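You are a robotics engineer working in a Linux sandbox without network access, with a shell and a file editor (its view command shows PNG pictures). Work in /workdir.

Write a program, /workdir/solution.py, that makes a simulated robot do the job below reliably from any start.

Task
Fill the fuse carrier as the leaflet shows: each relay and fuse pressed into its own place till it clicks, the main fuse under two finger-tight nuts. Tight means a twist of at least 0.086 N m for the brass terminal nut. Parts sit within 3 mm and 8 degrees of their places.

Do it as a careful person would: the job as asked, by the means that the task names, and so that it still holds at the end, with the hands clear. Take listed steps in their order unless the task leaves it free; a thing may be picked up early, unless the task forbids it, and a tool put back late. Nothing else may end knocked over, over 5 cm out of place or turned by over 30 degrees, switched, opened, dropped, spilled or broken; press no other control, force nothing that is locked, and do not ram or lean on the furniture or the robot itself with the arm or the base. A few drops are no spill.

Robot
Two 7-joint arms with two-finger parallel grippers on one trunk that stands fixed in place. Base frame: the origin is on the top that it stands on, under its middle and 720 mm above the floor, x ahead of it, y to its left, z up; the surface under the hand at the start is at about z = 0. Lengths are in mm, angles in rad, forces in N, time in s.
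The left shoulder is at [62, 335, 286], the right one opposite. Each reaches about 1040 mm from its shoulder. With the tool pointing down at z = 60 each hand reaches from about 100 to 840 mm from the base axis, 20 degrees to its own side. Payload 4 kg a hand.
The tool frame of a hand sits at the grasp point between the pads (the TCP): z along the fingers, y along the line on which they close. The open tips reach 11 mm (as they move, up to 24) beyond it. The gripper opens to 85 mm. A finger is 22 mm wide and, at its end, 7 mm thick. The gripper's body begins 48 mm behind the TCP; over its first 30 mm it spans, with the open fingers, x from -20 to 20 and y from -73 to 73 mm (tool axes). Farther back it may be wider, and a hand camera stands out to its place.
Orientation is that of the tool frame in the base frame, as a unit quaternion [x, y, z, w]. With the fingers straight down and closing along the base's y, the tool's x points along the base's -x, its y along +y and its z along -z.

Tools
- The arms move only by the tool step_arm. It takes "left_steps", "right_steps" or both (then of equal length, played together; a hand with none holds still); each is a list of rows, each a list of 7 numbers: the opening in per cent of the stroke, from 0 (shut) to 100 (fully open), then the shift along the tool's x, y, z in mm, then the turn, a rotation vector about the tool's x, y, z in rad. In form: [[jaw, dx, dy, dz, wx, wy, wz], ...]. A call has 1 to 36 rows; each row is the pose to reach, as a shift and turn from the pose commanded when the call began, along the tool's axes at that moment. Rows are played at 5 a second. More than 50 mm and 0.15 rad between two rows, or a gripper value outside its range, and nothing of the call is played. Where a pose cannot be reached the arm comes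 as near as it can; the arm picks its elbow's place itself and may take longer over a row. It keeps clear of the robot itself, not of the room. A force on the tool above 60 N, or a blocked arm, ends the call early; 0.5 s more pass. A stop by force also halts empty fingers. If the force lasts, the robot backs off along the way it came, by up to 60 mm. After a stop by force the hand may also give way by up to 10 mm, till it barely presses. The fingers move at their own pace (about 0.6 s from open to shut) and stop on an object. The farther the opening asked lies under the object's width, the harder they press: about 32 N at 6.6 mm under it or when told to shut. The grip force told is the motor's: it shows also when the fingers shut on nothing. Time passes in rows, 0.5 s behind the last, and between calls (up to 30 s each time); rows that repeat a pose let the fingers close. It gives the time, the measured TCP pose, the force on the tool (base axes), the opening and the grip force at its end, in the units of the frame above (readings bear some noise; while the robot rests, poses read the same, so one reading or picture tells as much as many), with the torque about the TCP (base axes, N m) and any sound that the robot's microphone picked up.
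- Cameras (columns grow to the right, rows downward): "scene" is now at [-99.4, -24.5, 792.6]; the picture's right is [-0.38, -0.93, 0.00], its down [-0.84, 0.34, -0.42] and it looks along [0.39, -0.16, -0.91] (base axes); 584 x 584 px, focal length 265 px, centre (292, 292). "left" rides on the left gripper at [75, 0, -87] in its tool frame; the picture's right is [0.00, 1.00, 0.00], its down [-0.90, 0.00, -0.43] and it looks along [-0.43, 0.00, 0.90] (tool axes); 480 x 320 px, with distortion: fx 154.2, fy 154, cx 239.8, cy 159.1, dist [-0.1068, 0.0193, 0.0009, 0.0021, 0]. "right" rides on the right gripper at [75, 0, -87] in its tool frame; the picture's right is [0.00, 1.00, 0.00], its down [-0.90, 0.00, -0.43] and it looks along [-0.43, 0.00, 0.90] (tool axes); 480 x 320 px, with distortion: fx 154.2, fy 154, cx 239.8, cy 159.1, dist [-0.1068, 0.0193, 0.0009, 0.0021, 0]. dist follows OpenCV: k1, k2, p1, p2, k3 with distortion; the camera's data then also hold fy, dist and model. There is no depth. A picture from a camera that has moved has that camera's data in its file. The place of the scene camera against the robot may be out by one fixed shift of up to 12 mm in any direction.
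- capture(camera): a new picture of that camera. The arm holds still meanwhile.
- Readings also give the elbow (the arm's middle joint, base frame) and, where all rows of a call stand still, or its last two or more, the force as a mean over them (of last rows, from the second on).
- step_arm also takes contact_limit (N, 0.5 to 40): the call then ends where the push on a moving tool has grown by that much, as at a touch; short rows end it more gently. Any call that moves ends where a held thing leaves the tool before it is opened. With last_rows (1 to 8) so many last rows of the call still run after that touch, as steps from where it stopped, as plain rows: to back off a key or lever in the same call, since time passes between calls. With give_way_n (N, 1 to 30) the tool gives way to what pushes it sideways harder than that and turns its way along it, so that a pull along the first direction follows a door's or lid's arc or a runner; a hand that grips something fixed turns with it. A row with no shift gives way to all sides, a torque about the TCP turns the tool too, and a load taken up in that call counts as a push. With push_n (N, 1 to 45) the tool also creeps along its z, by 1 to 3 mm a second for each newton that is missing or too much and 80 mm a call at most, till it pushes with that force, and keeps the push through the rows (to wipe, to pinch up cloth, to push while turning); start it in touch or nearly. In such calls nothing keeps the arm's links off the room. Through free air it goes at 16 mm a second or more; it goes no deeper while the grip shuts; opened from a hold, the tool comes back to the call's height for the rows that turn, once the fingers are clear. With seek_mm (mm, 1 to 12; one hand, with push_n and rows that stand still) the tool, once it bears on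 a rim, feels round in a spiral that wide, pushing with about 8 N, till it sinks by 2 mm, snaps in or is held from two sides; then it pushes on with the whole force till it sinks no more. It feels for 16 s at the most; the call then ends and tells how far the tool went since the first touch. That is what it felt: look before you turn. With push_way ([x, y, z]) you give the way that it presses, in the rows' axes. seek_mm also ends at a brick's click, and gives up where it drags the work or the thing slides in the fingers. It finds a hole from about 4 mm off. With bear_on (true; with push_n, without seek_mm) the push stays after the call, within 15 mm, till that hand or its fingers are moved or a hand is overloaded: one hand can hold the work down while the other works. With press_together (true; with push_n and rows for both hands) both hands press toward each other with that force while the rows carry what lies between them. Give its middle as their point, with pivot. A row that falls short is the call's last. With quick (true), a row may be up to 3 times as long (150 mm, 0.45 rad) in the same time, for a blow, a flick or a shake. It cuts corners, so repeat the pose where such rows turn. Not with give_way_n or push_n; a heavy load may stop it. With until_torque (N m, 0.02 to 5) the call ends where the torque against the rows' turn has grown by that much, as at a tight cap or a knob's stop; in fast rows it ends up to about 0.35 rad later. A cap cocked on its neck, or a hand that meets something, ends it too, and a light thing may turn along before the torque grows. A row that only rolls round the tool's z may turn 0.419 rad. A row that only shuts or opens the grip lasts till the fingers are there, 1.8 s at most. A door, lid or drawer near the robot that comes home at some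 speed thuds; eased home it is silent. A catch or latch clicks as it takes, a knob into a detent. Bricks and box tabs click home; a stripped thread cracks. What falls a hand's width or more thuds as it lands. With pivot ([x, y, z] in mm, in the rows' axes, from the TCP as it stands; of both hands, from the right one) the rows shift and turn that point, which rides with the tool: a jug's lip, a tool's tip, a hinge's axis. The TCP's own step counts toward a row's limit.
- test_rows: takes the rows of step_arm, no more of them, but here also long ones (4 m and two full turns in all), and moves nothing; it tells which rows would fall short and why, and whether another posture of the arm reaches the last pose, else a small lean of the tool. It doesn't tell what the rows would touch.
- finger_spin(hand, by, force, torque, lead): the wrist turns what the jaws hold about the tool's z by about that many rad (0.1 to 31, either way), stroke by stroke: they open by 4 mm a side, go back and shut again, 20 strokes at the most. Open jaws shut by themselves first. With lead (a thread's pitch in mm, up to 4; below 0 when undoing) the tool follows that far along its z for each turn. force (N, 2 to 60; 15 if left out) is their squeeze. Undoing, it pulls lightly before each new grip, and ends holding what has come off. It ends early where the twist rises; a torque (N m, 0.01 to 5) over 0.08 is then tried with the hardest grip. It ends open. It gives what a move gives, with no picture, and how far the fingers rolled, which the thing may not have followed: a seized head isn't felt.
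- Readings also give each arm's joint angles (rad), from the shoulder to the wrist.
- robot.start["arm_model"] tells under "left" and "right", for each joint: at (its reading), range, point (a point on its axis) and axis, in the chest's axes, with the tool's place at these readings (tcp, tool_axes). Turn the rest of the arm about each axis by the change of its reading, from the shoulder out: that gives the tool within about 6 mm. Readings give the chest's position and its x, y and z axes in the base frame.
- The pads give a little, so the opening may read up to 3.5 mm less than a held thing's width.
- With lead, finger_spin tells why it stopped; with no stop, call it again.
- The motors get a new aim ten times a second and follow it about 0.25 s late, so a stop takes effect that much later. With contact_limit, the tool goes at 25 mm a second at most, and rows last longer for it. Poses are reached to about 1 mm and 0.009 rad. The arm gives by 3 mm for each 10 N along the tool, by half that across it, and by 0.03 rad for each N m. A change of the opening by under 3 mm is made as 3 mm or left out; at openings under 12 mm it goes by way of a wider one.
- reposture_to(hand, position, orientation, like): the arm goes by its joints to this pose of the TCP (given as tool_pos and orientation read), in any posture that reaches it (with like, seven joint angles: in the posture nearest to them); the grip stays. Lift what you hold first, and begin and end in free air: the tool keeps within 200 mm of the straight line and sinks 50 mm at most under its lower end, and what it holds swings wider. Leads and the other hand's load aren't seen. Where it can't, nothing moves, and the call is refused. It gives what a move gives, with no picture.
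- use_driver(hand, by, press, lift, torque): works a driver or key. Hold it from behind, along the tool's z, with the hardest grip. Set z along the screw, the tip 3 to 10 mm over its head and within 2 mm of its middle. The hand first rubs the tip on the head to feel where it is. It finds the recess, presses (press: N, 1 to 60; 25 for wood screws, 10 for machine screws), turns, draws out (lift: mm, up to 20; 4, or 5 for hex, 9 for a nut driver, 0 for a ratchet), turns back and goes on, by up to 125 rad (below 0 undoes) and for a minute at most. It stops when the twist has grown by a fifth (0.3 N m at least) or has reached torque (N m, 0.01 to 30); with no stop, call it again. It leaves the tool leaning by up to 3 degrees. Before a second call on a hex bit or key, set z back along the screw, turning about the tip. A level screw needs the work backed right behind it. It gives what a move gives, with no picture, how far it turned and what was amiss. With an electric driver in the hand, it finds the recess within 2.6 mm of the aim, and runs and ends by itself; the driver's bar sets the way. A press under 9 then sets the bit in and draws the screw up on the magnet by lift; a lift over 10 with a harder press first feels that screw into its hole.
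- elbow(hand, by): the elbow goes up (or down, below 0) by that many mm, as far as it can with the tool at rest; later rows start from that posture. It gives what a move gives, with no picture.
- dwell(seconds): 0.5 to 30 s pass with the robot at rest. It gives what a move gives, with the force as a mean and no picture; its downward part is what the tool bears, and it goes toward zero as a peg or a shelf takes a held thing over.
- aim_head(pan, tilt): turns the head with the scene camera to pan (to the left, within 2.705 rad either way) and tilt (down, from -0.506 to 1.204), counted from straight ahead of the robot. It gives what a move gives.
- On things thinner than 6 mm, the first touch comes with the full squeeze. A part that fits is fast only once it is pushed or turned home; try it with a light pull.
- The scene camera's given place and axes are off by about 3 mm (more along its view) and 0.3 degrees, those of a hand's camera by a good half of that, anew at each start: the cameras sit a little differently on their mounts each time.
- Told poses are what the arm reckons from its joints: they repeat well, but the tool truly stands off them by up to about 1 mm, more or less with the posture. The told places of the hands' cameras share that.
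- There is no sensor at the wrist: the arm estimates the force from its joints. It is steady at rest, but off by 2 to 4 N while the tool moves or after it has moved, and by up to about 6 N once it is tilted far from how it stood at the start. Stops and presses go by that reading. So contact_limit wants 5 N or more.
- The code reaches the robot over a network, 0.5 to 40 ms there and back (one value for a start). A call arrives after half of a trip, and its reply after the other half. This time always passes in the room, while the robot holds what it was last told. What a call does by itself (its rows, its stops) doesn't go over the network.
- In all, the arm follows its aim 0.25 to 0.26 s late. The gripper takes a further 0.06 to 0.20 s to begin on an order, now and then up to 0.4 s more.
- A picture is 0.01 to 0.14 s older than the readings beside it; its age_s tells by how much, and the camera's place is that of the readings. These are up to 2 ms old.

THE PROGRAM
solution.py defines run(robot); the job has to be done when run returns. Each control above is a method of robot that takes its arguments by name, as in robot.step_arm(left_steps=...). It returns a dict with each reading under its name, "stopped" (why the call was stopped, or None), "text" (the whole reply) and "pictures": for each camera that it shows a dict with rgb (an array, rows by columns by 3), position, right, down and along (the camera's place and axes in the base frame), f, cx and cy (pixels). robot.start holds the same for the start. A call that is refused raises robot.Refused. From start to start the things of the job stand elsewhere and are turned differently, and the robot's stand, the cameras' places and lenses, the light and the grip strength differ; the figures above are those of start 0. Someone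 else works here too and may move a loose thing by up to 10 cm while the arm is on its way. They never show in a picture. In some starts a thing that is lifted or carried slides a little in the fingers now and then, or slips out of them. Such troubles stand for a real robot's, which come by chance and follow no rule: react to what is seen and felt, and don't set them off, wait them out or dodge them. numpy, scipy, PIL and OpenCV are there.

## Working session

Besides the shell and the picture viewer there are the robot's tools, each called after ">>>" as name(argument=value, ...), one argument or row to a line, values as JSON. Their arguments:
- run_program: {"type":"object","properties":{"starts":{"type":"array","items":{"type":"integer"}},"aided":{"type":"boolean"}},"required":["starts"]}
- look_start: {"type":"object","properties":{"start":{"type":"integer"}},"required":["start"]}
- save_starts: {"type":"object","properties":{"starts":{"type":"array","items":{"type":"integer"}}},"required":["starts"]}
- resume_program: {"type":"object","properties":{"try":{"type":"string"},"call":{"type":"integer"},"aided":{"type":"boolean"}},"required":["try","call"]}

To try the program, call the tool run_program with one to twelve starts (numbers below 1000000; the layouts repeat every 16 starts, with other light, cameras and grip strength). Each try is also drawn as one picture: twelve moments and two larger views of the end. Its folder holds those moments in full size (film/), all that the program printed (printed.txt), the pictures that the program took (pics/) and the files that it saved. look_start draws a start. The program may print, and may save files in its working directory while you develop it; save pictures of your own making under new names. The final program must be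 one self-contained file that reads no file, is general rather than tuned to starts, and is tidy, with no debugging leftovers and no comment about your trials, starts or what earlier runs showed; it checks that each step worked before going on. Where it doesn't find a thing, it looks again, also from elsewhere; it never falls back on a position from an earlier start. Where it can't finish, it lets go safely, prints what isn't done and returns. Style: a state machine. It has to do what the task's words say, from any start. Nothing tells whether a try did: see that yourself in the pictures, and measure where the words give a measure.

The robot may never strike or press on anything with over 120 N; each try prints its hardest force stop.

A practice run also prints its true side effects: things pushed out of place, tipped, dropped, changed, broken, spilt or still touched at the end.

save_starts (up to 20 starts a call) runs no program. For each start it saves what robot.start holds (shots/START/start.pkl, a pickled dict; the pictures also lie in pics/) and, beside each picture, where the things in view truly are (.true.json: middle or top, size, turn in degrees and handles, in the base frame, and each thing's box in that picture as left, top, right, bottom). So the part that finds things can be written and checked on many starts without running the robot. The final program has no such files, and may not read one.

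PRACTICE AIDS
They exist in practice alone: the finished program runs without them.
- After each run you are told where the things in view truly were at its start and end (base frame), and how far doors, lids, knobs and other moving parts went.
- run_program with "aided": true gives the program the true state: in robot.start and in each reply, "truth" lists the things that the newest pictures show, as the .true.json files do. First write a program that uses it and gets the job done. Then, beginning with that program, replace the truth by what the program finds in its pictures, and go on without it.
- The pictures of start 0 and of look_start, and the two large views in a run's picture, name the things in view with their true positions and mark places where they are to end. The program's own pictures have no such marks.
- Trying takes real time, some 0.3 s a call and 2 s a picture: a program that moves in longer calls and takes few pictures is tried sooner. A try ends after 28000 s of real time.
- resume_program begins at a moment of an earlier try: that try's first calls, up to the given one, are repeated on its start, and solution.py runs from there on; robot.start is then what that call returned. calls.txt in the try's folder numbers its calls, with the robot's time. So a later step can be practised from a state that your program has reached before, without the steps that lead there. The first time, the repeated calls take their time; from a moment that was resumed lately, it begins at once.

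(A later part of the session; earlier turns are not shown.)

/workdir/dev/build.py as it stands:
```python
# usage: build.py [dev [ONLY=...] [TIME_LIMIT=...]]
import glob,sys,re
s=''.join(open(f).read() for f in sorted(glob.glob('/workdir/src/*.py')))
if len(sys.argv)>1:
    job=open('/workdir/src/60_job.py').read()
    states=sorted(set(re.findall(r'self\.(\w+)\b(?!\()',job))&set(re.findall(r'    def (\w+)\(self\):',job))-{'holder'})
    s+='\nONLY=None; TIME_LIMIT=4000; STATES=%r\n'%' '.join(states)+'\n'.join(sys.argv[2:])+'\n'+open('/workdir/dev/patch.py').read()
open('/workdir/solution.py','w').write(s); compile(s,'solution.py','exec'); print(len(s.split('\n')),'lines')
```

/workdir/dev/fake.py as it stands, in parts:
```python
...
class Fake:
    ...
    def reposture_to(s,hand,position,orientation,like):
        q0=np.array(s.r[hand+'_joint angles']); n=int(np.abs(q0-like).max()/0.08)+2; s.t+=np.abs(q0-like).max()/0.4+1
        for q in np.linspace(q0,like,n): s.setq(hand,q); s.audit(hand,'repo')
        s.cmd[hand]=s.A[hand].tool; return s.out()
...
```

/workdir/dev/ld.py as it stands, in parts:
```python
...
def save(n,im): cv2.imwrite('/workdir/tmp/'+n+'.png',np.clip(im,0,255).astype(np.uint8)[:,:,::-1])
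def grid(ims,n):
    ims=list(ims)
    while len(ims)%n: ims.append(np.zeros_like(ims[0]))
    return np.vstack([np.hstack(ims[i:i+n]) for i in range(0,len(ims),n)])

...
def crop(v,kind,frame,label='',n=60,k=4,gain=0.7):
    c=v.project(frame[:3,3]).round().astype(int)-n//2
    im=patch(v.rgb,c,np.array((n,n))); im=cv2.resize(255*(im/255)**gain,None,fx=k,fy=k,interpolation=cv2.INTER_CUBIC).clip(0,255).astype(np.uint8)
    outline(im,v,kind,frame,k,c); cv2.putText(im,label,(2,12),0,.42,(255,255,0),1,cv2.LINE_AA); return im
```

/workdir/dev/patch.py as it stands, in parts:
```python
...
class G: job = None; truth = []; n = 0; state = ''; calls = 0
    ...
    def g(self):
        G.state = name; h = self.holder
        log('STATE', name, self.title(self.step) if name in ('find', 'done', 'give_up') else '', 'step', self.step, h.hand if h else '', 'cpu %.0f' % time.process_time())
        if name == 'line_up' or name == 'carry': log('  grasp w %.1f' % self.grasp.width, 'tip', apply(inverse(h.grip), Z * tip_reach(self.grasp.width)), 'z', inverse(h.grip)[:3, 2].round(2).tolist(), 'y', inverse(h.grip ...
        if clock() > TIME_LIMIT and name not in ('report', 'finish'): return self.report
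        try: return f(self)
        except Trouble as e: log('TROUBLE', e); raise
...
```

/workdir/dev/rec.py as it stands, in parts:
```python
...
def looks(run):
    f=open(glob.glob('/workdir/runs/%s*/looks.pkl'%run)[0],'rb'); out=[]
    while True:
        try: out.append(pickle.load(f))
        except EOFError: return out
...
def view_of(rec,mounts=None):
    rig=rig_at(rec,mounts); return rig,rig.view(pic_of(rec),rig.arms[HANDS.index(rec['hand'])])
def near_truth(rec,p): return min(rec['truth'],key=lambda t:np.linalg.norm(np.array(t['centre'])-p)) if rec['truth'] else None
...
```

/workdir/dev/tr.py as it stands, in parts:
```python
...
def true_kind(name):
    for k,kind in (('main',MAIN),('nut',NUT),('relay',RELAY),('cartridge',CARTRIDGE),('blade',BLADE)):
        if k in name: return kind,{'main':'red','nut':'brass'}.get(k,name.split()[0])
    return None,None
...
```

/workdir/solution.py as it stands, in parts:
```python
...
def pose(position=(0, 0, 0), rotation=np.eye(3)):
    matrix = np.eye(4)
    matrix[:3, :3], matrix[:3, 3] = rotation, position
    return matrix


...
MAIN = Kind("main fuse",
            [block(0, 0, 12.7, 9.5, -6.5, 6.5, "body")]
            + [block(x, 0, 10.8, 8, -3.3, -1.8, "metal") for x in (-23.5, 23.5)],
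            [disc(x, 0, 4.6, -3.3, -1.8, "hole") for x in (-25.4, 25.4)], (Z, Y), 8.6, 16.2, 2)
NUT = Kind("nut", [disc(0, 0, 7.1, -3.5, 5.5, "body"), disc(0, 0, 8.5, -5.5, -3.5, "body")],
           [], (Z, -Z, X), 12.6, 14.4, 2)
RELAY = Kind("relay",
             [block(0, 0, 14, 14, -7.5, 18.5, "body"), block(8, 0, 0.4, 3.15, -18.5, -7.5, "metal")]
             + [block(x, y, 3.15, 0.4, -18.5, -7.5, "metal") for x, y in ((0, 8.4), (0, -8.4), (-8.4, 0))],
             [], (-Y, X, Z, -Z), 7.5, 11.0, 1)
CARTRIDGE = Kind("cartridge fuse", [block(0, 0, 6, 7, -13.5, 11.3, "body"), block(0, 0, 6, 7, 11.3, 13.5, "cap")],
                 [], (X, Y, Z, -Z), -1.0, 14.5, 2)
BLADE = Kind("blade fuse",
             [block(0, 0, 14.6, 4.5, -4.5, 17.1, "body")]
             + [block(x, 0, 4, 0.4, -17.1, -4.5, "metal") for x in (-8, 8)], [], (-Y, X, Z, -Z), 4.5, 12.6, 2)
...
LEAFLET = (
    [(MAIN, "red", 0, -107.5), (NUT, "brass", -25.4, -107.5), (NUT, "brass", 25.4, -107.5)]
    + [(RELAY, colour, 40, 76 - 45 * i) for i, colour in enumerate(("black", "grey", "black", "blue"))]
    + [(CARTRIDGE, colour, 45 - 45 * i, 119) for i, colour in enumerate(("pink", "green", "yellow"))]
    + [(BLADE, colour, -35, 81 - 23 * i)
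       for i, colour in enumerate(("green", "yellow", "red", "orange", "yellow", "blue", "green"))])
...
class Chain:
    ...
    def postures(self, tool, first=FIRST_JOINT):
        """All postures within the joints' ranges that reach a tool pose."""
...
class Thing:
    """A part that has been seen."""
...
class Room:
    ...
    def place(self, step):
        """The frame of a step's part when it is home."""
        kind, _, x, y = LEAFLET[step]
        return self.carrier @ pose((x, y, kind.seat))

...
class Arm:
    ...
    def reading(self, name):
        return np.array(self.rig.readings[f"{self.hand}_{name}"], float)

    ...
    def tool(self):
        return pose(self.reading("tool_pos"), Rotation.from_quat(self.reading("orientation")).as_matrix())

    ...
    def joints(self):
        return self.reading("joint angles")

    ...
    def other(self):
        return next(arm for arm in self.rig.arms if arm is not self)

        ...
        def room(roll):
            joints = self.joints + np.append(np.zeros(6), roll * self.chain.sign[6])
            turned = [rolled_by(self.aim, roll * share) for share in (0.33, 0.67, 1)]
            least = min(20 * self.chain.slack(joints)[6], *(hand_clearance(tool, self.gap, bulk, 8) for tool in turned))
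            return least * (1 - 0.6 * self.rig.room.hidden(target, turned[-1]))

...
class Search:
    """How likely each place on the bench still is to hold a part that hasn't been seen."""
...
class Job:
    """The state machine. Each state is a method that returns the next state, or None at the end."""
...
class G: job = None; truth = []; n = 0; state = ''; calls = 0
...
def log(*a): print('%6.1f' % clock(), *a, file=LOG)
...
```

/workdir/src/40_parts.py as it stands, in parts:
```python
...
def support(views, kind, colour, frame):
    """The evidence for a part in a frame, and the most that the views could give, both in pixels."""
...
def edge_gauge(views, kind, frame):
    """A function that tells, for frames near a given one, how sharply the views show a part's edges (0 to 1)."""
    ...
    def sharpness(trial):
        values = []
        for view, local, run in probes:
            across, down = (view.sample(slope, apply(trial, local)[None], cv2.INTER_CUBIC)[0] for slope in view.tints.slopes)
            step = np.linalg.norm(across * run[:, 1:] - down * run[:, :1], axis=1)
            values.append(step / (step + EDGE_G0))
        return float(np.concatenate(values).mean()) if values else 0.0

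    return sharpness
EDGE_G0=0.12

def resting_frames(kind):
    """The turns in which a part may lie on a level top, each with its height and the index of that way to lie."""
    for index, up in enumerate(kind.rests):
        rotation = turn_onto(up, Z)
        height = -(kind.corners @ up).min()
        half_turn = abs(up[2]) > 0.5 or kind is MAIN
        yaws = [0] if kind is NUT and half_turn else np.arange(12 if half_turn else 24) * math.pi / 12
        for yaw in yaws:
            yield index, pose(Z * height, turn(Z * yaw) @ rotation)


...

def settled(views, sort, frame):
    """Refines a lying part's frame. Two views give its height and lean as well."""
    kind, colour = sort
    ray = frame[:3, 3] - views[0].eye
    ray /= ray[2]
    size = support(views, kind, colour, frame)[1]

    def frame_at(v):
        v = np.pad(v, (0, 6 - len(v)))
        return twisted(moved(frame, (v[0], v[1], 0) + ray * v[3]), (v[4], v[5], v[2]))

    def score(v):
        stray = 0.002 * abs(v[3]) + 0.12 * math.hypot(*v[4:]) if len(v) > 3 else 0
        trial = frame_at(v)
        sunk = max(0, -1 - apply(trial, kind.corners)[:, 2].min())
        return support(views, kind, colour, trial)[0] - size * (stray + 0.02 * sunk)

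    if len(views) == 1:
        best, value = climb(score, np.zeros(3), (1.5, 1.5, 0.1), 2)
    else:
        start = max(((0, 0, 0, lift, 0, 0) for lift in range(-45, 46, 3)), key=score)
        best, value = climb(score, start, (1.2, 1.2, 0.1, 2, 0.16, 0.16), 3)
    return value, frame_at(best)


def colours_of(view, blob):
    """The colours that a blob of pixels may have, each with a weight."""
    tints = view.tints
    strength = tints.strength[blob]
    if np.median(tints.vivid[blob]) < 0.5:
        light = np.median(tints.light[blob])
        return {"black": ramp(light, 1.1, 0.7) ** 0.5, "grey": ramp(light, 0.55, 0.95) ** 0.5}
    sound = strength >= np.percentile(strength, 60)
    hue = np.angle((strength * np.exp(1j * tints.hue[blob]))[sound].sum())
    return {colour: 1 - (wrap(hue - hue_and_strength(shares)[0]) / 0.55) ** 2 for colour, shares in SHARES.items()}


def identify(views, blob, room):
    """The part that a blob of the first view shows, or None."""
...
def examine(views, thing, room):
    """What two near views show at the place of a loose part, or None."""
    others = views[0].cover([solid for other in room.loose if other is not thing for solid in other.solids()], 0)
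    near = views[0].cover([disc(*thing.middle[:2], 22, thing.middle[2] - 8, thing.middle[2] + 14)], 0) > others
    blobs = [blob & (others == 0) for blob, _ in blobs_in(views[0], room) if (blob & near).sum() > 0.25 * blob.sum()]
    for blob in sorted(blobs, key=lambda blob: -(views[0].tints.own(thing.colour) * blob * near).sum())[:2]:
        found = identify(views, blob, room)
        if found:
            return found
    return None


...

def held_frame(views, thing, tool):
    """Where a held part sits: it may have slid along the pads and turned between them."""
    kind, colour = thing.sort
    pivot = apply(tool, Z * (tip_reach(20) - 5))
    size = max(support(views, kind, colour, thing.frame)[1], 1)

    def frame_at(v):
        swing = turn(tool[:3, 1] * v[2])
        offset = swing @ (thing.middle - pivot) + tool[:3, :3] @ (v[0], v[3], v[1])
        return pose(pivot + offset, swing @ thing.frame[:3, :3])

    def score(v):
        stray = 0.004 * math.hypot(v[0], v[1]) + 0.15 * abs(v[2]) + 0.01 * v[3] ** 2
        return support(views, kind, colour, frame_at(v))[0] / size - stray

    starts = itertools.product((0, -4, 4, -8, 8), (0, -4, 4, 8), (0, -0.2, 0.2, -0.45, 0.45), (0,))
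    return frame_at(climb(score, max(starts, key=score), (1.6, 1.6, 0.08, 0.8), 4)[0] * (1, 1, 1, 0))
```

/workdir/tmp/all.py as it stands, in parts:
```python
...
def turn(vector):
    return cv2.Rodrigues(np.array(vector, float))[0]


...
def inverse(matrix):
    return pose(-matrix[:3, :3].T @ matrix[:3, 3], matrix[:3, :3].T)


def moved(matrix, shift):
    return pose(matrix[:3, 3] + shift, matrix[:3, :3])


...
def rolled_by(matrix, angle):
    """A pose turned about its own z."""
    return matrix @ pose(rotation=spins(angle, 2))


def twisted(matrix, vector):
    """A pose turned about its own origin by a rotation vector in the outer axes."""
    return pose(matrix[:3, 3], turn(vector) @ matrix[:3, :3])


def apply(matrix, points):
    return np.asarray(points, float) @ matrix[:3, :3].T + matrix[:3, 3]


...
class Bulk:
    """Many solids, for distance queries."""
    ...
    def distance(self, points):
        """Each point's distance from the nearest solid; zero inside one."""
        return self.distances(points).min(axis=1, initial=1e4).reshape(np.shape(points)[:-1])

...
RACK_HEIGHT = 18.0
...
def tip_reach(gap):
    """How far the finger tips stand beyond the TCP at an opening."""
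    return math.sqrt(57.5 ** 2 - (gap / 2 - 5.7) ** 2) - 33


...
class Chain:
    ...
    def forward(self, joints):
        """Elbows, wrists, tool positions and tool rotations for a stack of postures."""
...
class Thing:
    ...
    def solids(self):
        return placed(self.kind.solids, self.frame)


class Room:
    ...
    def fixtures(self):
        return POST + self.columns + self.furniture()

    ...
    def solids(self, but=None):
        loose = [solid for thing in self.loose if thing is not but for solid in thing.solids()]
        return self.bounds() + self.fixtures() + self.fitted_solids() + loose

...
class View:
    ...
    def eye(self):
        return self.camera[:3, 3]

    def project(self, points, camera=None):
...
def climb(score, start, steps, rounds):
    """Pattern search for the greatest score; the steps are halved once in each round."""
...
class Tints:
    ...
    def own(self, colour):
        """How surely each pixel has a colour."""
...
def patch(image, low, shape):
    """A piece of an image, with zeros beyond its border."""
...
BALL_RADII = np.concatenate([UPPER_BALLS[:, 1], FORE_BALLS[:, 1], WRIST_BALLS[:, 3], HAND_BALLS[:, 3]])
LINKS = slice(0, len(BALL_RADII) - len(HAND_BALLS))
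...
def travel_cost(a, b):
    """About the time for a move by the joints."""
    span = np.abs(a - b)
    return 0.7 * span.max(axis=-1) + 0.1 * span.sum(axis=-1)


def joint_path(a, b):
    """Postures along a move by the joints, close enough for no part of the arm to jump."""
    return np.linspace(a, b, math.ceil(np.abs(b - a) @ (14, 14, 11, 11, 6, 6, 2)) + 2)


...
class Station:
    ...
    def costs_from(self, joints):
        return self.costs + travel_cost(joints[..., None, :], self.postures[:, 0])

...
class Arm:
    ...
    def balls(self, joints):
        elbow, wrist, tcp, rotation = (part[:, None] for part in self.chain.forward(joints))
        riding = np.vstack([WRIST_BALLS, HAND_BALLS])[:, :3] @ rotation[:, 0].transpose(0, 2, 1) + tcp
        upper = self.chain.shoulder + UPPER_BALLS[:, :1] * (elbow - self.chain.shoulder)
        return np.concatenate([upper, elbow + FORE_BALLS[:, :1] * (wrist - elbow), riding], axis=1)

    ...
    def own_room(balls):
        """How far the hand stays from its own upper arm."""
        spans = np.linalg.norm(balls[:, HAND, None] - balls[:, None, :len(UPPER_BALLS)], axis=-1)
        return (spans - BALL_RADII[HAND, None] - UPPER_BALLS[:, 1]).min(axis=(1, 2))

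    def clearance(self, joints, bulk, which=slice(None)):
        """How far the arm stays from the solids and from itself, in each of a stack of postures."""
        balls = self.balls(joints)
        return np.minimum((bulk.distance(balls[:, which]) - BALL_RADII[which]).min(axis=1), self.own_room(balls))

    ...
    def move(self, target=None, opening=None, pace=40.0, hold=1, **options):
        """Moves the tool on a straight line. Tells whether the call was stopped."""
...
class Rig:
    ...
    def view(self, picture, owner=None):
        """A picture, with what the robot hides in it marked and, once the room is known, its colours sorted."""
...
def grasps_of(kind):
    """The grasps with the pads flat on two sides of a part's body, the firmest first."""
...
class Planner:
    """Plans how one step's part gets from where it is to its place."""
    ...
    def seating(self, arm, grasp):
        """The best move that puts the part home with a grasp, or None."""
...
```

```bash
cd /workdir; cat > dev/x.py <<'E'
# builds an experiment: x.py RUN LOOK script  -> the room as at that look, then the script's function trial(job)
import sys,subprocess
subprocess.run(['python3','/workdir/dev/build.py','dev'],stdout=subprocess.DEVNULL)
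run,n,script=sys.argv[1:4]
s=open('/workdir/solution.py').read()+'''
import glob
KINDS={k.name:k for k in (MAIN,NUT,RELAY,CARTRIDGE,BLADE)}
def thing_of(p):
    if not p: return None
    t=Thing(KINDS[p[0]],p[1],p[2].copy(),p[3]); t.blur,t.examined=p[4:6]; return t
def run(robot):
    f=open(glob.glob('/workdir/runs/%s*/looks.pkl')[0],'rb')
    for _ in range(%s+1): rec=pickle.load(f)
    robot.start={**rec['readings'],**robot.start}
    job=G.job=Job(robot); room=job.room
    room.bench,room.carrier,room.leaflet,room.rack,loose,fitted=rec['room']
    room.loose=[thing_of(p) for p in loose]; room.fitted={s:Thing(*LEAFLET[s][:2],room.place(s)) for s in fitted}
    for a,(m,tc,load,grip) in zip(job.arms,rec['arms']): a.mount_error,a.top_colour=m,tc; a.opening=0 if a.reading('grasp_force')>10 else a.gap
    job.search=Search(room)
    try: trial(job,rec)
    except Exception: log(traceback.format_exc()); print(traceback.format_exc()[-600:])
'''%(run,n)+open(script).read()
open('/workdir/solution.py','w').write(s); compile(s,'s','exec')
E
cat > dev/e1.py <<'E'
def trial(job,rec):
    a=job.arms[1]; robot=job.rig.robot; print('at',a.tool[:3,3],a.joints.round(2).tolist(),'other',a.other.tool[:3,3])
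    home,q0=a.tool,a.joints
    def go(T,q,tag):
        try:
            r=robot.reposture_to(hand='right',position=T[:3,3].tolist(),orientation=Rotation.from_matrix(T[:3,:3]).as_quat().tolist(),**({} if q is None else {'like':q.tolist()}))
            job.rig.readings.update(r); print(tag,'ok',None if q is None else (a.joints-q).round(2).tolist(),'t',r['clock']); return True
        except robot.Refused as e: print(tag,'REFUSED'); return False
    for p in ((273,18,155),(273,18,200),(330,18,155),(380,18,155),(273,-60,155),(273,100,155),(273,18,260)):
        T=pose(p,home[:3,:3]); Q=a.chain.postures(T,a.joints[0]+np.linspace(-1,1,41)); q=Q[np.linalg.norm(Q-a.joints,axis=1).argmin()]
        if go(T,q,str(p)+' dq %.2f'%np.abs(q-a.joints).max()): go(home,q0,'  back')
E
grep -n "look" runs/011_start3/log.txt | awk '$2<439' | tail -1;  python3 dev/x.py 011_start3 27 dev/e1.py; sed -n 205,210p runs/011_start3/calls.txt; grep "#20[6-9] " runs/011_start3/log.txt | cut -c1-100
```

```text
372: 426.1     #202 look 32 right
205 447.2 s step_arm
206 448.7 s step_arm
207 450.1 s step_arm
208 454.7 s reposture_to
209 456.8 s reposture_to
210 459.9 s reposture_to
 435.1     #206 step_a r 3  [ 416.  -235.6   28. ] gap 18.6 F [-1.2 -1.1 -1. ] j7 -2.02
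 436.4     #207 step_a r 4  [ 416.5 -235.9   97.8] gap 18.6 F [-0.8 -0.3 -0.6] j7 -2.15
 439.0     #208 repost r 0  [442.2  29.  113.1] gap 18.6 F [-0.1 -1.1  1. ] j7 -2.15
```

```bash
cd /workdir; sed -n 196,205p runs/011_start3/calls.txt | tr '\n' ';'; head -3 runs/011_start3/calls.txt
```

```text
196 426.1 s step_arm;197 426.1 s capture;198 429.1 s reposture_to;199 430.0 s step_arm;200 433.5 s step_arm;201 435.1 s step_arm;202 436.4 s step_arm;203 439.0 s reposture_to;204 443.5 s reposture_to;205 447.2 s step_arm;1 3.2 s reposture_to
2 4.3 s step_arm
3 4.3 s capture
```

>>> resume_program(
  try="011_start3",
  call=203,
)

```text
start 3: the program ran to its end; ended at 449 s after 13 calls; force stops 0; side effects: fc main is still touched; picture: runs/012_start3/film.png
truly, at the start (base frame, mm): main fuse middle [412.0, 28.0, 7.0], turned -144.0 degrees; brass terminal nut middle [275.0, 323.0, 6.0], turned 141.0 degrees; brass terminal nut middle [199.0, 420.0, 6.0], turned -133.0 degrees; black relay middle [403.0, 227.0, 14.0], turned -138.0 degrees; grey relay middle [465.0, 374.0, 14.0], turned -140.0 degrees; black relay middle [353.0, 428.0, 14.0], turned 123.0 degrees; blue relay middle [466.0, 445.0, 14.0], turned -50.0 degrees; pink cartridge fuse middle [181.0, 317.0, 6.0], turned 69.0 degrees; green cartridge fuse middle [152.0, 377.0, 6.0], turned 36.0 degrees; yellow cartridge fuse middle [170.0, 212.0, 6.0], turned -35.0 degrees; green blade fuse middle [128.0, -30.0, 5.0], turned 168.0 degrees; yellow blade fuse middle [223.0, -278.0, 5.0], turned 104.0 degrees; red blade fuse middle [154.0, 67.0, 5.0], turned -115.0 degrees; orange blade fuse middle [393.0, -44.0, 5.0], turned 76.0 degrees; yellow blade fuse middle [91.0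, -169.0, 5.0], turned 164.0 degrees; blue blade fuse middle [396.0, -107.0, 5.0], turned 167.0 degrees
truly, at the end (base frame, mm): main fuse middle [445.0, 39.0, 94.0], turned 125.0 degrees; brass terminal nut middle [275.0, 323.0, 6.0], turned 141.0 degrees; brass terminal nut middle [199.0, 420.0, 6.0], turned -133.0 degrees; black relay middle [403.0, 227.0, 14.0], turned -138.0 degrees; grey relay middle [465.0, 374.0, 14.0], turned -140.0 degrees; black relay middle [353.0, 428.0, 14.0], turned 123.0 degrees; blue relay middle [466.0, 445.0, 14.0], turned -50.0 degrees; pink cartridge fuse middle [181.0, 317.0, 6.0], turned 69.0 degrees; green cartridge fuse middle [152.0, 377.0, 6.0], turned 36.0 degrees; yellow cartridge fuse middle [170.0, 212.0, 6.0], turned -35.0 degrees; green blade fuse middle [128.0, -30.0, 5.0], turned 168.0 degrees; yellow blade fuse middle [223.0, -278.0, 5.0], turned 104.0 degrees; red blade fuse middle [154.0, 67.0, 5.0], turned -115.0 degrees; orange blade fuse middle [393.0, -44.0, 5.0], turned 76.0 degrees; yellow blade fuse middle [91.0, -169.0, 5.0], turned 164.0 degrees; blue blade fuse middle [396.0, -107.0, 5.0], turned 167.0 degrees
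at [442.1  29.  113.5] [0.53, 0.56, -0.04, 2.0, -1.09, 0.34, -2.15] other [536.5  32.2 358.7]
(273, 18, 155) dq 0.36 ok [-0.02, 0.0, -0.03, 0.01, -0.07, -0.01, 0.07] t 428.6
  back ok [0.01, 0.0, 0.01, 0.0, -0.02, 0.0, 0.01] t 430.2
(273, 18, 200) dq 0.69 ok [0.02, -0.0, 0.02, -0.0, 0.01, -0.0, -0.01] t 432.9
  back ok [-0.01, 0.0, -0.02, -0.0, 0.03, -0.01, -0.03] t 435.5
(330, 18, 155) dq 0.25 ok [0.04, -0.0, 0.04, 0.0, -0.02, 0.01, 0.01] t 436.9
  back ok [-0.01, 0.0, -0.01, -0.0, 0.02, -0.0, -0.02] t 438.3
(380, 18, 155) dq 0.18 ok [0.01, -0.0, 0.01, -0.0, 0.0, 0.0, -0.01] t 439.5
  back ok [0.0, 0.0, 0.0, -0.0, 0.01, -0.0, -0.01] t 440.7
(273, -60, 155) dq 0.52 ok [-0.01, -0.0, -0.01, 0.0, -0.02, -0.0, 0.02] t 442.7
  back ok [-0.01, 0.0, -0.01, 0.0, -0.01, -0.0, 0.01] t 444.8
(273, 100, 155) dq 0.60 ok [0.0, -0.0, 0.0, 0.0, -0.02, 0.0, 0.02] t 447.0
  back ok [0.01, 0.0, 0.0, -0.0, 0.02, -0.0, -0.02] t 449.3
(273, 18, 260) dq 1.76 REFUSED
```

```bash
cd /workdir; cat > dev/e1.py <<'E'
def trial(job,rec):
    a=job.arms[1]; robot=job.rig.robot
    job.step=0; job.planner=Planner(job.rig,0); th=Thing(MAIN,'red',np.eye(4)); g=grasps_of(MAIN); g=[x for x in g if x.lean<0.01 and abs(x.tool[1,1])>0.9][0]
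    a.load,a.grip=th,inverse(g.tool); job.thing=th
    mv=job.planner.seating(a,g); st=mv.station; order=np.argsort(st.costs_from(a.joints)); home,q0=a.tool,a.joints
    print('q0',q0.round(2).tolist(),'other',a.other.joints.round(2).tolist())
    def go(T,q):
        try: job.rig.readings.update(robot.reposture_to(hand='right',position=T[:3,3].tolist(),orientation=Rotation.from_matrix(T[:3,:3]).as_quat().tolist(),like=q.tolist())); return True
        except robot.Refused: return False
    for T in (st.poses[0],rolled_by(st.poses[0],math.pi)):
      Q=a.chain.postures(T); Q=Q[np.argsort(travel_cost(Q,q0))]
      for q in Q[[0,3,6,10,15]]:
        path=joint_path(q0,q); _,_,p,r=a.chain.forward(path); stray=np.linalg.norm(p-np.linspace(p[0],p[-1],len(p)),axis=1).max()
        info='stray %.0f minz %.0f tilt %.2f other %.0f room %.0f'%(stray,p[:,2].min(),np.arccos(-r[:,2,2].max()),a.clearance(path,Bulk(a.other.solids())).min(),a.clearance(path,Bulk(job.room.fixtures())).min())
        ok=go(T,q); print(q.round(2).tolist(),info,'OK %.2f'%np.abs(a.joints-q).max() if ok else 'REFUSED')
        if ok and not go(home,q0): print('no way back'); return
E
python3 dev/x.py 011_start3 27 dev/e1.py
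```

```text
(no output)
```

>>> resume_program(
  try="011_start3",
  call=203,
)

```text
start 3: the program ran to its end; ended at 450 s after 12 calls; force stops 0; side effects: fc main is still touched; picture: runs/013_start3/film.png
truly, at the start (base frame, mm): main fuse middle [412.0, 28.0, 7.0], turned -144.0 degrees; brass terminal nut middle [275.0, 323.0, 6.0], turned 141.0 degrees; brass terminal nut middle [199.0, 420.0, 6.0], turned -133.0 degrees; black relay middle [403.0, 227.0, 14.0], turned -138.0 degrees; grey relay middle [465.0, 374.0, 14.0], turned -140.0 degrees; black relay middle [353.0, 428.0, 14.0], turned 123.0 degrees; blue relay middle [466.0, 445.0, 14.0], turned -50.0 degrees; pink cartridge fuse middle [181.0, 317.0, 6.0], turned 69.0 degrees; green cartridge fuse middle [152.0, 377.0, 6.0], turned 36.0 degrees; yellow cartridge fuse middle [170.0, 212.0, 6.0], turned -35.0 degrees; green blade fuse middle [128.0, -30.0, 5.0], turned 168.0 degrees; yellow blade fuse middle [223.0, -278.0, 5.0], turned 104.0 degrees; red blade fuse middle [154.0, 67.0, 5.0], turned -115.0 degrees; orange blade fuse middle [393.0, -44.0, 5.0], turned 76.0 degrees; yellow blade fuse middle [91.0, -169.0, 5.0], turned 164.0 degrees; blue blade fuse middle [396.0, -107.0, 5.0], turned 167.0 degrees
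truly, at the end (base frame, mm): main fuse middle [446.0, 40.0, 95.0], turned 125.0 degrees; brass terminal nut middle [275.0, 323.0, 6.0], turned 141.0 degrees; brass terminal nut middle [199.0, 420.0, 6.0], turned -133.0 degrees; black relay middle [403.0, 227.0, 14.0], turned -138.0 degrees; grey relay middle [465.0, 374.0, 14.0], turned -140.0 degrees; black relay middle [353.0, 428.0, 14.0], turned 123.0 degrees; blue relay middle [466.0, 445.0, 14.0], turned -50.0 degrees; pink cartridge fuse middle [181.0, 317.0, 6.0], turned 69.0 degrees; green cartridge fuse middle [152.0, 377.0, 6.0], turned 36.0 degrees; yellow cartridge fuse middle [170.0, 212.0, 6.0], turned -35.0 degrees; green blade fuse middle [128.0, -30.0, 5.0], turned 168.0 degrees; yellow blade fuse middle [223.0, -278.0, 5.0], turned 104.0 degrees; red blade fuse middle [154.0, 67.0, 5.0], turned -115.0 degrees; orange blade fuse middle [393.0, -44.0, 5.0], turned 76.0 degrees; yellow blade fuse middle [91.0, -169.0, 5.0], turned 164.0 degrees; blue blade fuse middle [396.0, -107.0, 5.0], turned 167.0 degrees
q0 [0.53, 0.56, -0.04, 2.0, -1.09, 0.34, -2.15] other [0.87, 0.51, 0.14, 1.11, 0.36, 1.42, 1.25]
[0.42, 0.59, -0.89, 1.85, -2.59, -0.97, -1.55] stray 128 minz 113 tilt 0.65 other 22 room 11 REFUSED
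[0.7, 0.46, -0.44, 1.86, -2.89, -0.88, -1.26] stray 142 minz 113 tilt 0.66 other 20 room 4 REFUSED
[1.82, 1.32, 1.96, 1.89, -1.19, 1.84, -2.96] stray 135 minz 18 tilt 0.53 other 12 room -34 REFUSED
[-2.52, -0.45, 2.67, 1.88, -2.88, -0.87, -1.22] stray 1092 minz 113 tilt 1.12 other 25 room -52 REFUSED
[-2.8, -0.57, 2.22, 1.89, -2.59, -0.96, -1.52] stray 1092 minz 113 tilt 1.14 other 25 room -52 REFUSED
[0.98, 0.42, -0.05, 1.87, 0.03, 0.86, -1.05] stray 59 minz 113 tilt 0.53 other 20 room 26 REFUSED
[0.7, 0.46, -0.44, 1.86, 0.25, 0.88, -1.26] stray 74 minz 113 tilt 0.53 other 20 room 21 OK 0.03
[1.4, 0.45, 0.52, 1.88, -0.28, 0.89, -0.74] stray 44 minz 113 tilt 0.53 other 21 room 18 REFUSED
[0.28, 0.76, -1.21, 1.84, 0.79, 1.13, -1.78] stray 147 minz 108 tilt 0.53 other 23 room 9 OK 0.07
[1.82, 1.32, 1.96, 1.89, -1.19, 1.84, 0.18] stray 135 minz 18 tilt 0.53 other 12 room -34 REFUSED
```

```bash
cd /workdir; cat > dev/e1.py <<'E'
def trial(job,rec):
    a=job.arms[1]; robot=job.rig.robot; home,q0=a.tool,a.joints
    def go(T,q,h='right'):
        try: job.rig.readings.update(robot.reposture_to(hand=h,position=T[:3,3].tolist(),orientation=Rotation.from_matrix(T[:3,:3]).as_quat().tolist(),like=q.tolist())); return True
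        except robot.Refused: return False
    def fk(q,arm=a): _,_,p,r=arm.chain.forward(q); return pose(p[0],r[0])
    qs=np.array([[0.98,0.42,-0.05,1.87,0.03,0.86,-1.05],[1.4,0.45,0.52,1.88,-0.28,0.89,-0.74],[0.42,0.59,-0.89,1.85,-2.59,-0.97,-1.55],[0.7,0.46,-0.44,1.86,-2.89,-0.88,-1.26]])
    ok=np.array([0.7,0.46,-0.44,1.86,0.25,0.88,-1.26])
    def info(q):
        path=joint_path(a.joints,q); O=Bulk(a.other.solids())
        return 'other path %.0f goal %.0f own %.0f'%(a.clearance(path,O,LINKS).min(),a.clearance(q[None],O,LINKS)[0],a.own_room(a.balls(path)).min()),'true %.0f %.0f'%tuple((O.distance(a.balls(x))-BALL_RADII).min() for x in (path,q[None]))
    print(info(ok),go(fk(ok),ok))
    for q in qs[:2]: print('in place',info(q),go(fk(q),q))
    print('back',go(home,q0))
    l=a.other; q=l.joints.copy(); q[0]-=0.9; print('left away',go(fk(q,l),q,'left'),l.tool[:3,3])
    for q in qs:
        i=info(q); r=go(fk(q),q); print(i,r)
        if r: go(home,q0)
    a.move(opening=50)
    for q in qs:
        i=info(q); r=go(fk(q),q); print('no load',r)
        if r: go(home,q0)
E
python3 dev/x.py 011_start3 27 dev/e1.py
```

```text
(no output)
```

>>> resume_program(
  try="011_start3",
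  call=203,
)

```text
start 3: the program ran to its end; ended at 498 s after 20 calls; force stops 0; side effects: none; picture: runs/014_start3/film.png
truly, at the start (base frame, mm): main fuse middle [412.0, 28.0, 7.0], turned -144.0 degrees; brass terminal nut middle [275.0, 323.0, 6.0], turned 141.0 degrees; brass terminal nut middle [199.0, 420.0, 6.0], turned -133.0 degrees; black relay middle [403.0, 227.0, 14.0], turned -138.0 degrees; grey relay middle [465.0, 374.0, 14.0], turned -140.0 degrees; black relay middle [353.0, 428.0, 14.0], turned 123.0 degrees; blue relay middle [466.0, 445.0, 14.0], turned -50.0 degrees; pink cartridge fuse middle [181.0, 317.0, 6.0], turned 69.0 degrees; green cartridge fuse middle [152.0, 377.0, 6.0], turned 36.0 degrees; yellow cartridge fuse middle [170.0, 212.0, 6.0], turned -35.0 degrees; green blade fuse middle [128.0, -30.0, 5.0], turned 168.0 degrees; yellow blade fuse middle [223.0, -278.0, 5.0], turned 104.0 degrees; red blade fuse middle [154.0, 67.0, 5.0], turned -115.0 degrees; orange blade fuse middle [393.0, -44.0, 5.0], turned 76.0 degrees; yellow blade fuse middle [91.0, -169.0, 5.0], turned 164.0 degrees; blue blade fuse middle [396.0, -107.0, 5.0], turned 167.0 degrees
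truly, at the end (base frame, mm): main fuse middle [420.0, 41.0, 10.0], turned 164.0 degrees; brass terminal nut middle [275.0, 323.0, 6.0], turned 141.0 degrees; brass terminal nut middle [199.0, 420.0, 6.0], turned -133.0 degrees; black relay middle [403.0, 227.0, 14.0], turned -138.0 degrees; grey relay middle [465.0, 374.0, 14.0], turned -140.0 degrees; black relay middle [353.0, 428.0, 14.0], turned 123.0 degrees; blue relay middle [466.0, 445.0, 14.0], turned -50.0 degrees; pink cartridge fuse middle [181.0, 317.0, 6.0], turned 69.0 degrees; green cartridge fuse middle [152.0, 377.0, 6.0], turned 36.0 degrees; yellow cartridge fuse middle [170.0, 212.0, 6.0], turned -35.0 degrees; green blade fuse middle [128.0, -30.0, 5.0], turned 168.0 degrees; yellow blade fuse middle [223.0, -278.0, 5.0], turned 104.0 degrees; red blade fuse middle [154.0, 67.0, 5.0], turned -115.0 degrees; orange blade fuse middle [393.0, -44.0, 5.0], turned 76.0 degrees; yellow blade fuse middle [91.0, -169.0, 5.0], turned 164.0 degrees; blue blade fuse middle [396.0, -107.0, 5.0], turned 167.0 degrees
('other path 20 goal 73 own 259', 'true 20 73') True
in place ('other path 72 goal 75 own 258', 'true 72 75') True
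in place ('other path 75 goal 78 own 258', 'true 75 78') True
back False
left away True [589.7 518.6 358.1]
('other path 213 goal 217 own 259', 'true 213 217') True
('other path 214 goal 214 own 259', 'true 214 214') True
('other path 216 goal 216 own 254', 'true 216 216') False
('other path 217 goal 217 own 259', 'true 217 217') False
no load True
no load True
no load True
no load True
```

```bash
cd /workdir; python3 - <<'E'
p='src/40_parts.py'; s=open(p).read()
s=s.replace("step / (step + EDGE_G0)","step / (step + 0.12)").replace("EDGE_G0=0.12\n\n","\n\n")
old=s[s.index("def settled("):s.index("def colours_of(")]
new='''def settled(views, sort, frame):
    """Refines the frame of a part that lies flat, by its colours. Gives the evidence for it as well."""
    def frame_at(v):
        return twisted(moved(frame, (v[0], v[1], 0)), Z * v[2])

    best, value = climb(lambda v: support(views, *sort, frame_at(v))[0], np.zeros(3), (1.5, 1.5, 0.1), 2)
    return value, frame_at(best)


def sharpen(views, thing, props):
    """Refines a lying part's frame by its edges. Near one of the props it may lean or lie higher."""
    kind, frame = thing.kind, thing.frame
    ground, size = apply(frame, kind.corners)[:, 2].min(), max(support(views, *thing.sort, frame)[1], 1)
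    ray = thing.middle - np.mean([view.eye for view in views], axis=0)
    sharpness = edge_gauge(views, kind, frame)

    def frame_at(v):
        x, y, yaw, lift, *lean = np.pad(v, (0, 6 - len(v)))
        trial = twisted(twisted(moved(frame, (x, y, 0)), Z * yaw), (*lean, 0))
        return moved(trial, ray / ray[2] * (ground + abs(lift) - apply(trial, kind.corners)[:, 2].min()))

    def score(v):
        stray = 0.005 * abs(v[3]) + 0.04 * math.hypot(*v[4:]) if len(v) > 3 else 0
        return sharpness(frame_at(v)) + 0.25 * support(views, *thing.sort, frame_at(v))[0] / size - stray

    best = climb(score, np.zeros(3), (0.8, 0.8, 0.06), 3)[0]
    if props.distance(apply(frame, kind.corners)).min() < 4:
        leans = itertools.product((0, 0.25, -0.25, 0.5, -0.5), repeat=2)
        starts = [(*best, 0, *lean) for lean in leans] + [(*best, lift, 0, 0) for lift in (6, 12, 18)]
        best = max((climb(score, start, (0.8, 0.8, 0.06, 1.5, 0.1, 0.1), 3) for start in
                    sorted(starts, key=score)[-2:]), key=lambda result: result[1])[0]
    thing.frame = frame_at(best)


'''
s=s.replace(old,new)
s=s.replace('''        found = identify(views, blob, room)
        if found:
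            return found
''','''        found = identify(views, blob, room)
        if found:
            sharpen(views, found, Bulk(room.solids(but=thing)[1:]))
            return found
''')
old=s[s.index("def held_frame("):]
new='''def held_frame(views, thing, tool):
    """Where a held part sits: it may have slid along the pads and turned between them."""
    pivot = apply(tool, Z * (tip_reach(20) - 5))
    size = max(support(views, *thing.sort, thing.frame)[1], 1)
    sharpness = edge_gauge(views, thing.kind, thing.frame)

    def frame_at(v):
        swing = turn(tool[:3, 1] * v[2])
        return pose(pivot + swing @ (thing.middle - pivot) + tool[:3, :3] @ (v[0], 0, v[1]), swing @ thing.frame[:3, :3])

    def score(v):
        stray = HW[0] * math.log1p(math.hypot(v[0], HW[1] * v[1], HW[2] * v[2]) ** 2 / HW[3])
        return sharpness(frame_at(v)) + HW[4] * support(views, *thing.sort, frame_at(v))[0] / size - stray

    starts = sorted(itertools.product((0, -3, 3, -6, 6), (0, -3, 3, 6), (0, -0.2, 0.2, -0.4, 0.4)), key=score)[-3:]
    results = [climb(score, start, (1.2, 1.2, 0.08), 4) for start in {(0, 0, 0), *starts}]
    return frame_at(max(results, key=lambda result: result[1])[0])
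HW=[0.015,1.5,25,3,0.25]
'''
s=s.replace(old,new)
s=s.replace('''        height = -(kind.corners @ up).min()
''','''        height = -(kind.corners @ up).min()
        if ground == RACK_HEIGHT and kind is BLADE and up[2] > 0:
            height = kind.seat
''').replace("def resting_frames(kind):","def resting_frames(kind, ground):").replace("yield index, pose(Z * height,","yield index, pose(Z * (ground + height),").replace('''resting_frames(kind):
        frame = moved(frame, Z * ground)
''','''resting_frames(kind, ground):
''')
open(p,'w').write(s)
E
cat > dev/v5.py <<'E'
exec(open('/workdir/dev/rec.py').read())
pairs,held=pickle.load(open('/workdir/tmp/set.pkl','rb'))
E=[];t0=time.time()
for a,b in pairs:
    rig,v0=view_of(a,a['mounts']); v1=view_of(b,a['mounts'])[1]; th=thing_of(a['thing'])
    th=min(rig.room.loose,key=lambda x:np.linalg.norm(x.middle-th.middle)); f=examine([v0,v1],th,rig.room); t=near_truth(a,th.middle)
    if not f: print(a['run'],a['n'],'none',th.name,th.middle,t['name'],t['centre']); continue
    e=f.middle-t['centre']; tilt=np.degrees(np.arccos(f.frame[2,2])); E.append(e)
    if np.abs(e).max()>1.6 or true_kind(t['name'])!=f.sort or abs(tilt-t['tilt'])>7: print(a['run'],a['n'],f.name,'m%.2f'%f.merit,t['name'],t['centre'],e,'tilt %.0f'%tilt,t['tilt'])
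E=np.array(E); print(len(E),'median abs',np.median(np.abs(E),axis=0).round(2).tolist(),'%.2f s each'%((time.time()-t0)/len(pairs)))
E
python3 dev/v5.py
```

```text
011_start2 29 brass nut m0.72 brass terminal nut [414.0, -7.0, 7.0] [ 0.4  3.3 -1.5] tilt 0 96
011_start2 31 brass nut m0.42 brass terminal nut [413.0, -5.0, 7.0] [-0.  -0.6 -1.5] tilt 0 96
011_start2 37 brass nut m0.78 brass terminal nut [412.0, 120.0, 7.0] [-1.3  0.4 -1.5] tilt 0 96
011_start2 39 brass nut m0.66 brass terminal nut [411.0, 119.0, 7.0] [-0.3  0.6 -1.5] tilt 0 96
011_start3 35 none brass nut [275.5 320.8  10.5] brass terminal nut [303.0, 325.0, 6.0]
011_start4 51 none brass nut [ 395.2 -184.    11.5] brass terminal nut [394.0, -186.0, 6.0]
011_start4 53 none brass nut [411.8  -3.4  10. ] brass terminal nut [407.0, -3.0, 6.0]
60 median abs [0.52, 0.42, 0.5] 0.40 s each
```

```bash
cd /workdir; cat > dev/v6.py <<'E'
exec(open('/workdir/dev/rec.py').read())
import sys
pairs,held=pickle.load(open('/workdir/tmp/set.pkl','rb')); ims=[]
for a,b in pairs:
    if '%s:%d'%(a['run'][:3]+'/'+a['run'][9:],a['n']) in sys.argv[1:]:
        rig,v0=view_of(a,a['mounts']); v1=view_of(b,a['mounts'])[1]; th=thing_of(a['thing'])
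        th=min(rig.room.loose,key=lambda x:np.linalg.norm(x.middle-th.middle)); f=examine([v0,v1],th,rig.room) or th
        for v in (v0,v1):
            c=v.project(f.middle).round().astype(int)-24; raw=patch(v.rgb,c,np.array((48,48)))
            ims.append(crop(v,f.kind,f.frame,'%s %d %s'%(a['run'][9:],a['n'],f.name),n=48,k=5))
        c=v0.project(f.middle).round().astype(int)-24
        ims.append(cv2.resize(np.dstack([patch(v0.tints.own(f.colour),c,np.array((48,48)))*255]*2+[patch(v0.tints.bare,c,np.array((48,48)))*90]),None,fx=5,fy=5,interpolation=0).astype(np.uint8))
        print([(t.name,t.middle) for t in rig.room.loose if np.linalg.norm(t.middle-f.middle)<40])
save('a',grid(ims,6))
E
python3 dev/v6.py 011/2:29 011/2:31 011/2:37 011/4:51 011/4:53 011/3:35
```

```text
[('brass nut', array([413.5,  -7.6,   5.5]))]
[('brass nut', array([414.4,  -4.3,   6.5]))]
[('brass nut', array([410.5, 120. ,  10.5]))]
[('brass nut', array([275.5, 320.8,  10.5]))]
[('brass nut', array([ 395.2, -184. ,   11.5]))]
[('brass nut', array([411.8,  -3.4,  10. ]))]
```

View /workdir/tmp/a.png

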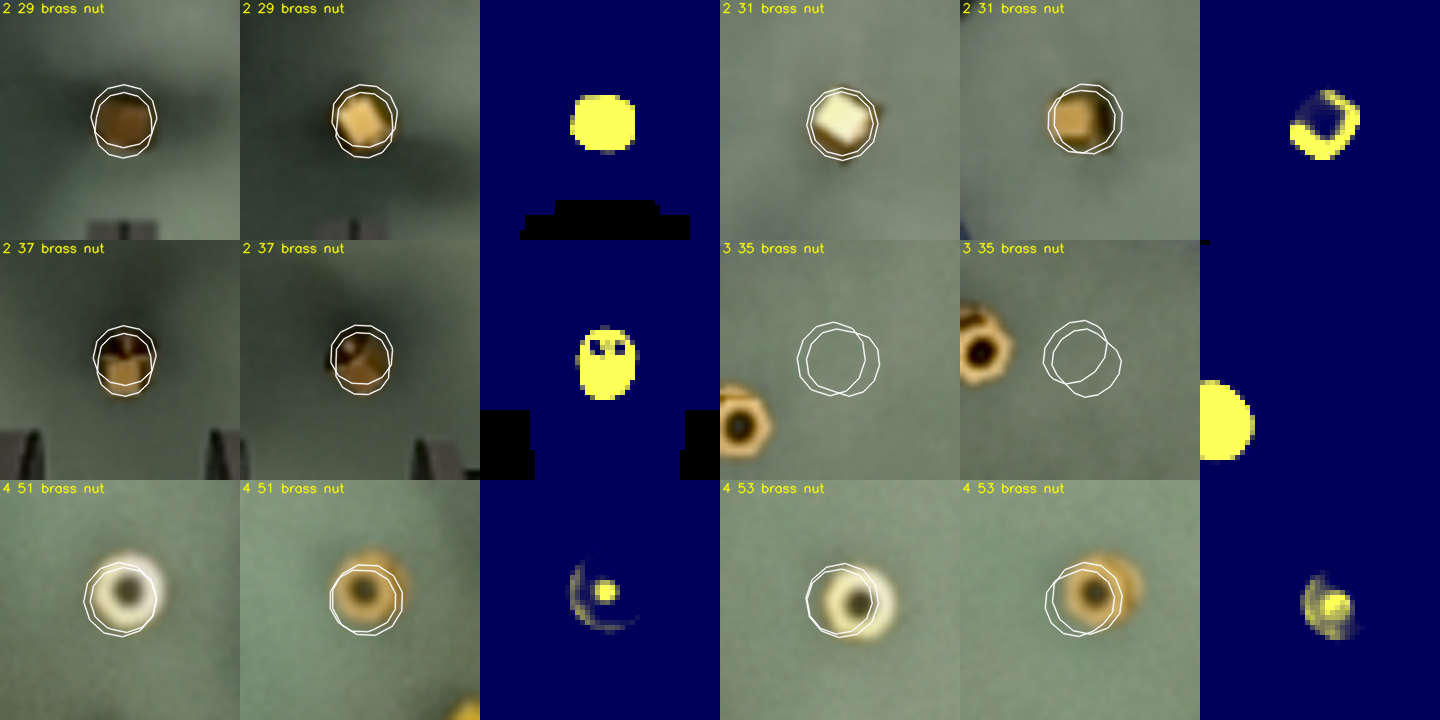

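```bash
cd /workdir; wc -l src/*.py dev/*; ls runs
```

```text
    106 src/10_base.py
    190 src/15_shapes.py
     62 src/20_chain.py
     83 src/25_room.py
    130 src/30_view.py
    158 src/35_furniture.py
    370 src/40_parts.py
    425 src/45_arm.py
    318 src/50_plan.py
     36 src/55_search.py
    376 src/60_job.py
  34283 dev/Q.pkl
     49 dev/ba.py
     34 dev/base.py
      8 dev/build.py
      0 dev/carriers.pkl
     19 dev/dbg.py
     22 dev/e1.py
     65 dev/exp.py
    138 dev/fake.py
     51 dev/geo.py
     19 dev/job1.py
     11 dev/kin0.py
     11 dev/lay.py
     29 dev/ld.py
      3 dev/lg.sh
     11 dev/m2.py
     27 dev/m3.py
     20 dev/m4.py
      5 dev/many.sh
      9 dev/meas1.py
     19 dev/mkset.py
     79 dev/patch.py
     28 dev/rec.py
      7 dev/sh.py
     25 dev/t1.py
     15 dev/t10.py
     16 dev/t11.py
     10 dev/t12.py
     14 dev/t2.py
     15 dev/t3.py
     25 dev/t4.py
     20 dev/t5.py
      9 dev/t6.py
     17 dev/t7.py
     12 dev/t8.py
     30 dev/t9.py
     20 dev/tr.py
     13 dev/v1.py
     10 dev/v2.py
     12 dev/v3.py
     15 dev/v4.py
     10 dev/v5.py
     14 dev/v6.py
     23 dev/x.py
  37526 total
002_start1
003_start0
004_start0
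005_start0
006_start0
007_start0
008_start0
009_start0
010_start1
010_start2
010_start3
010_start4
011_start1
011_start2
011_start3
011_start4
012_start3
013_start3
014_start3
```

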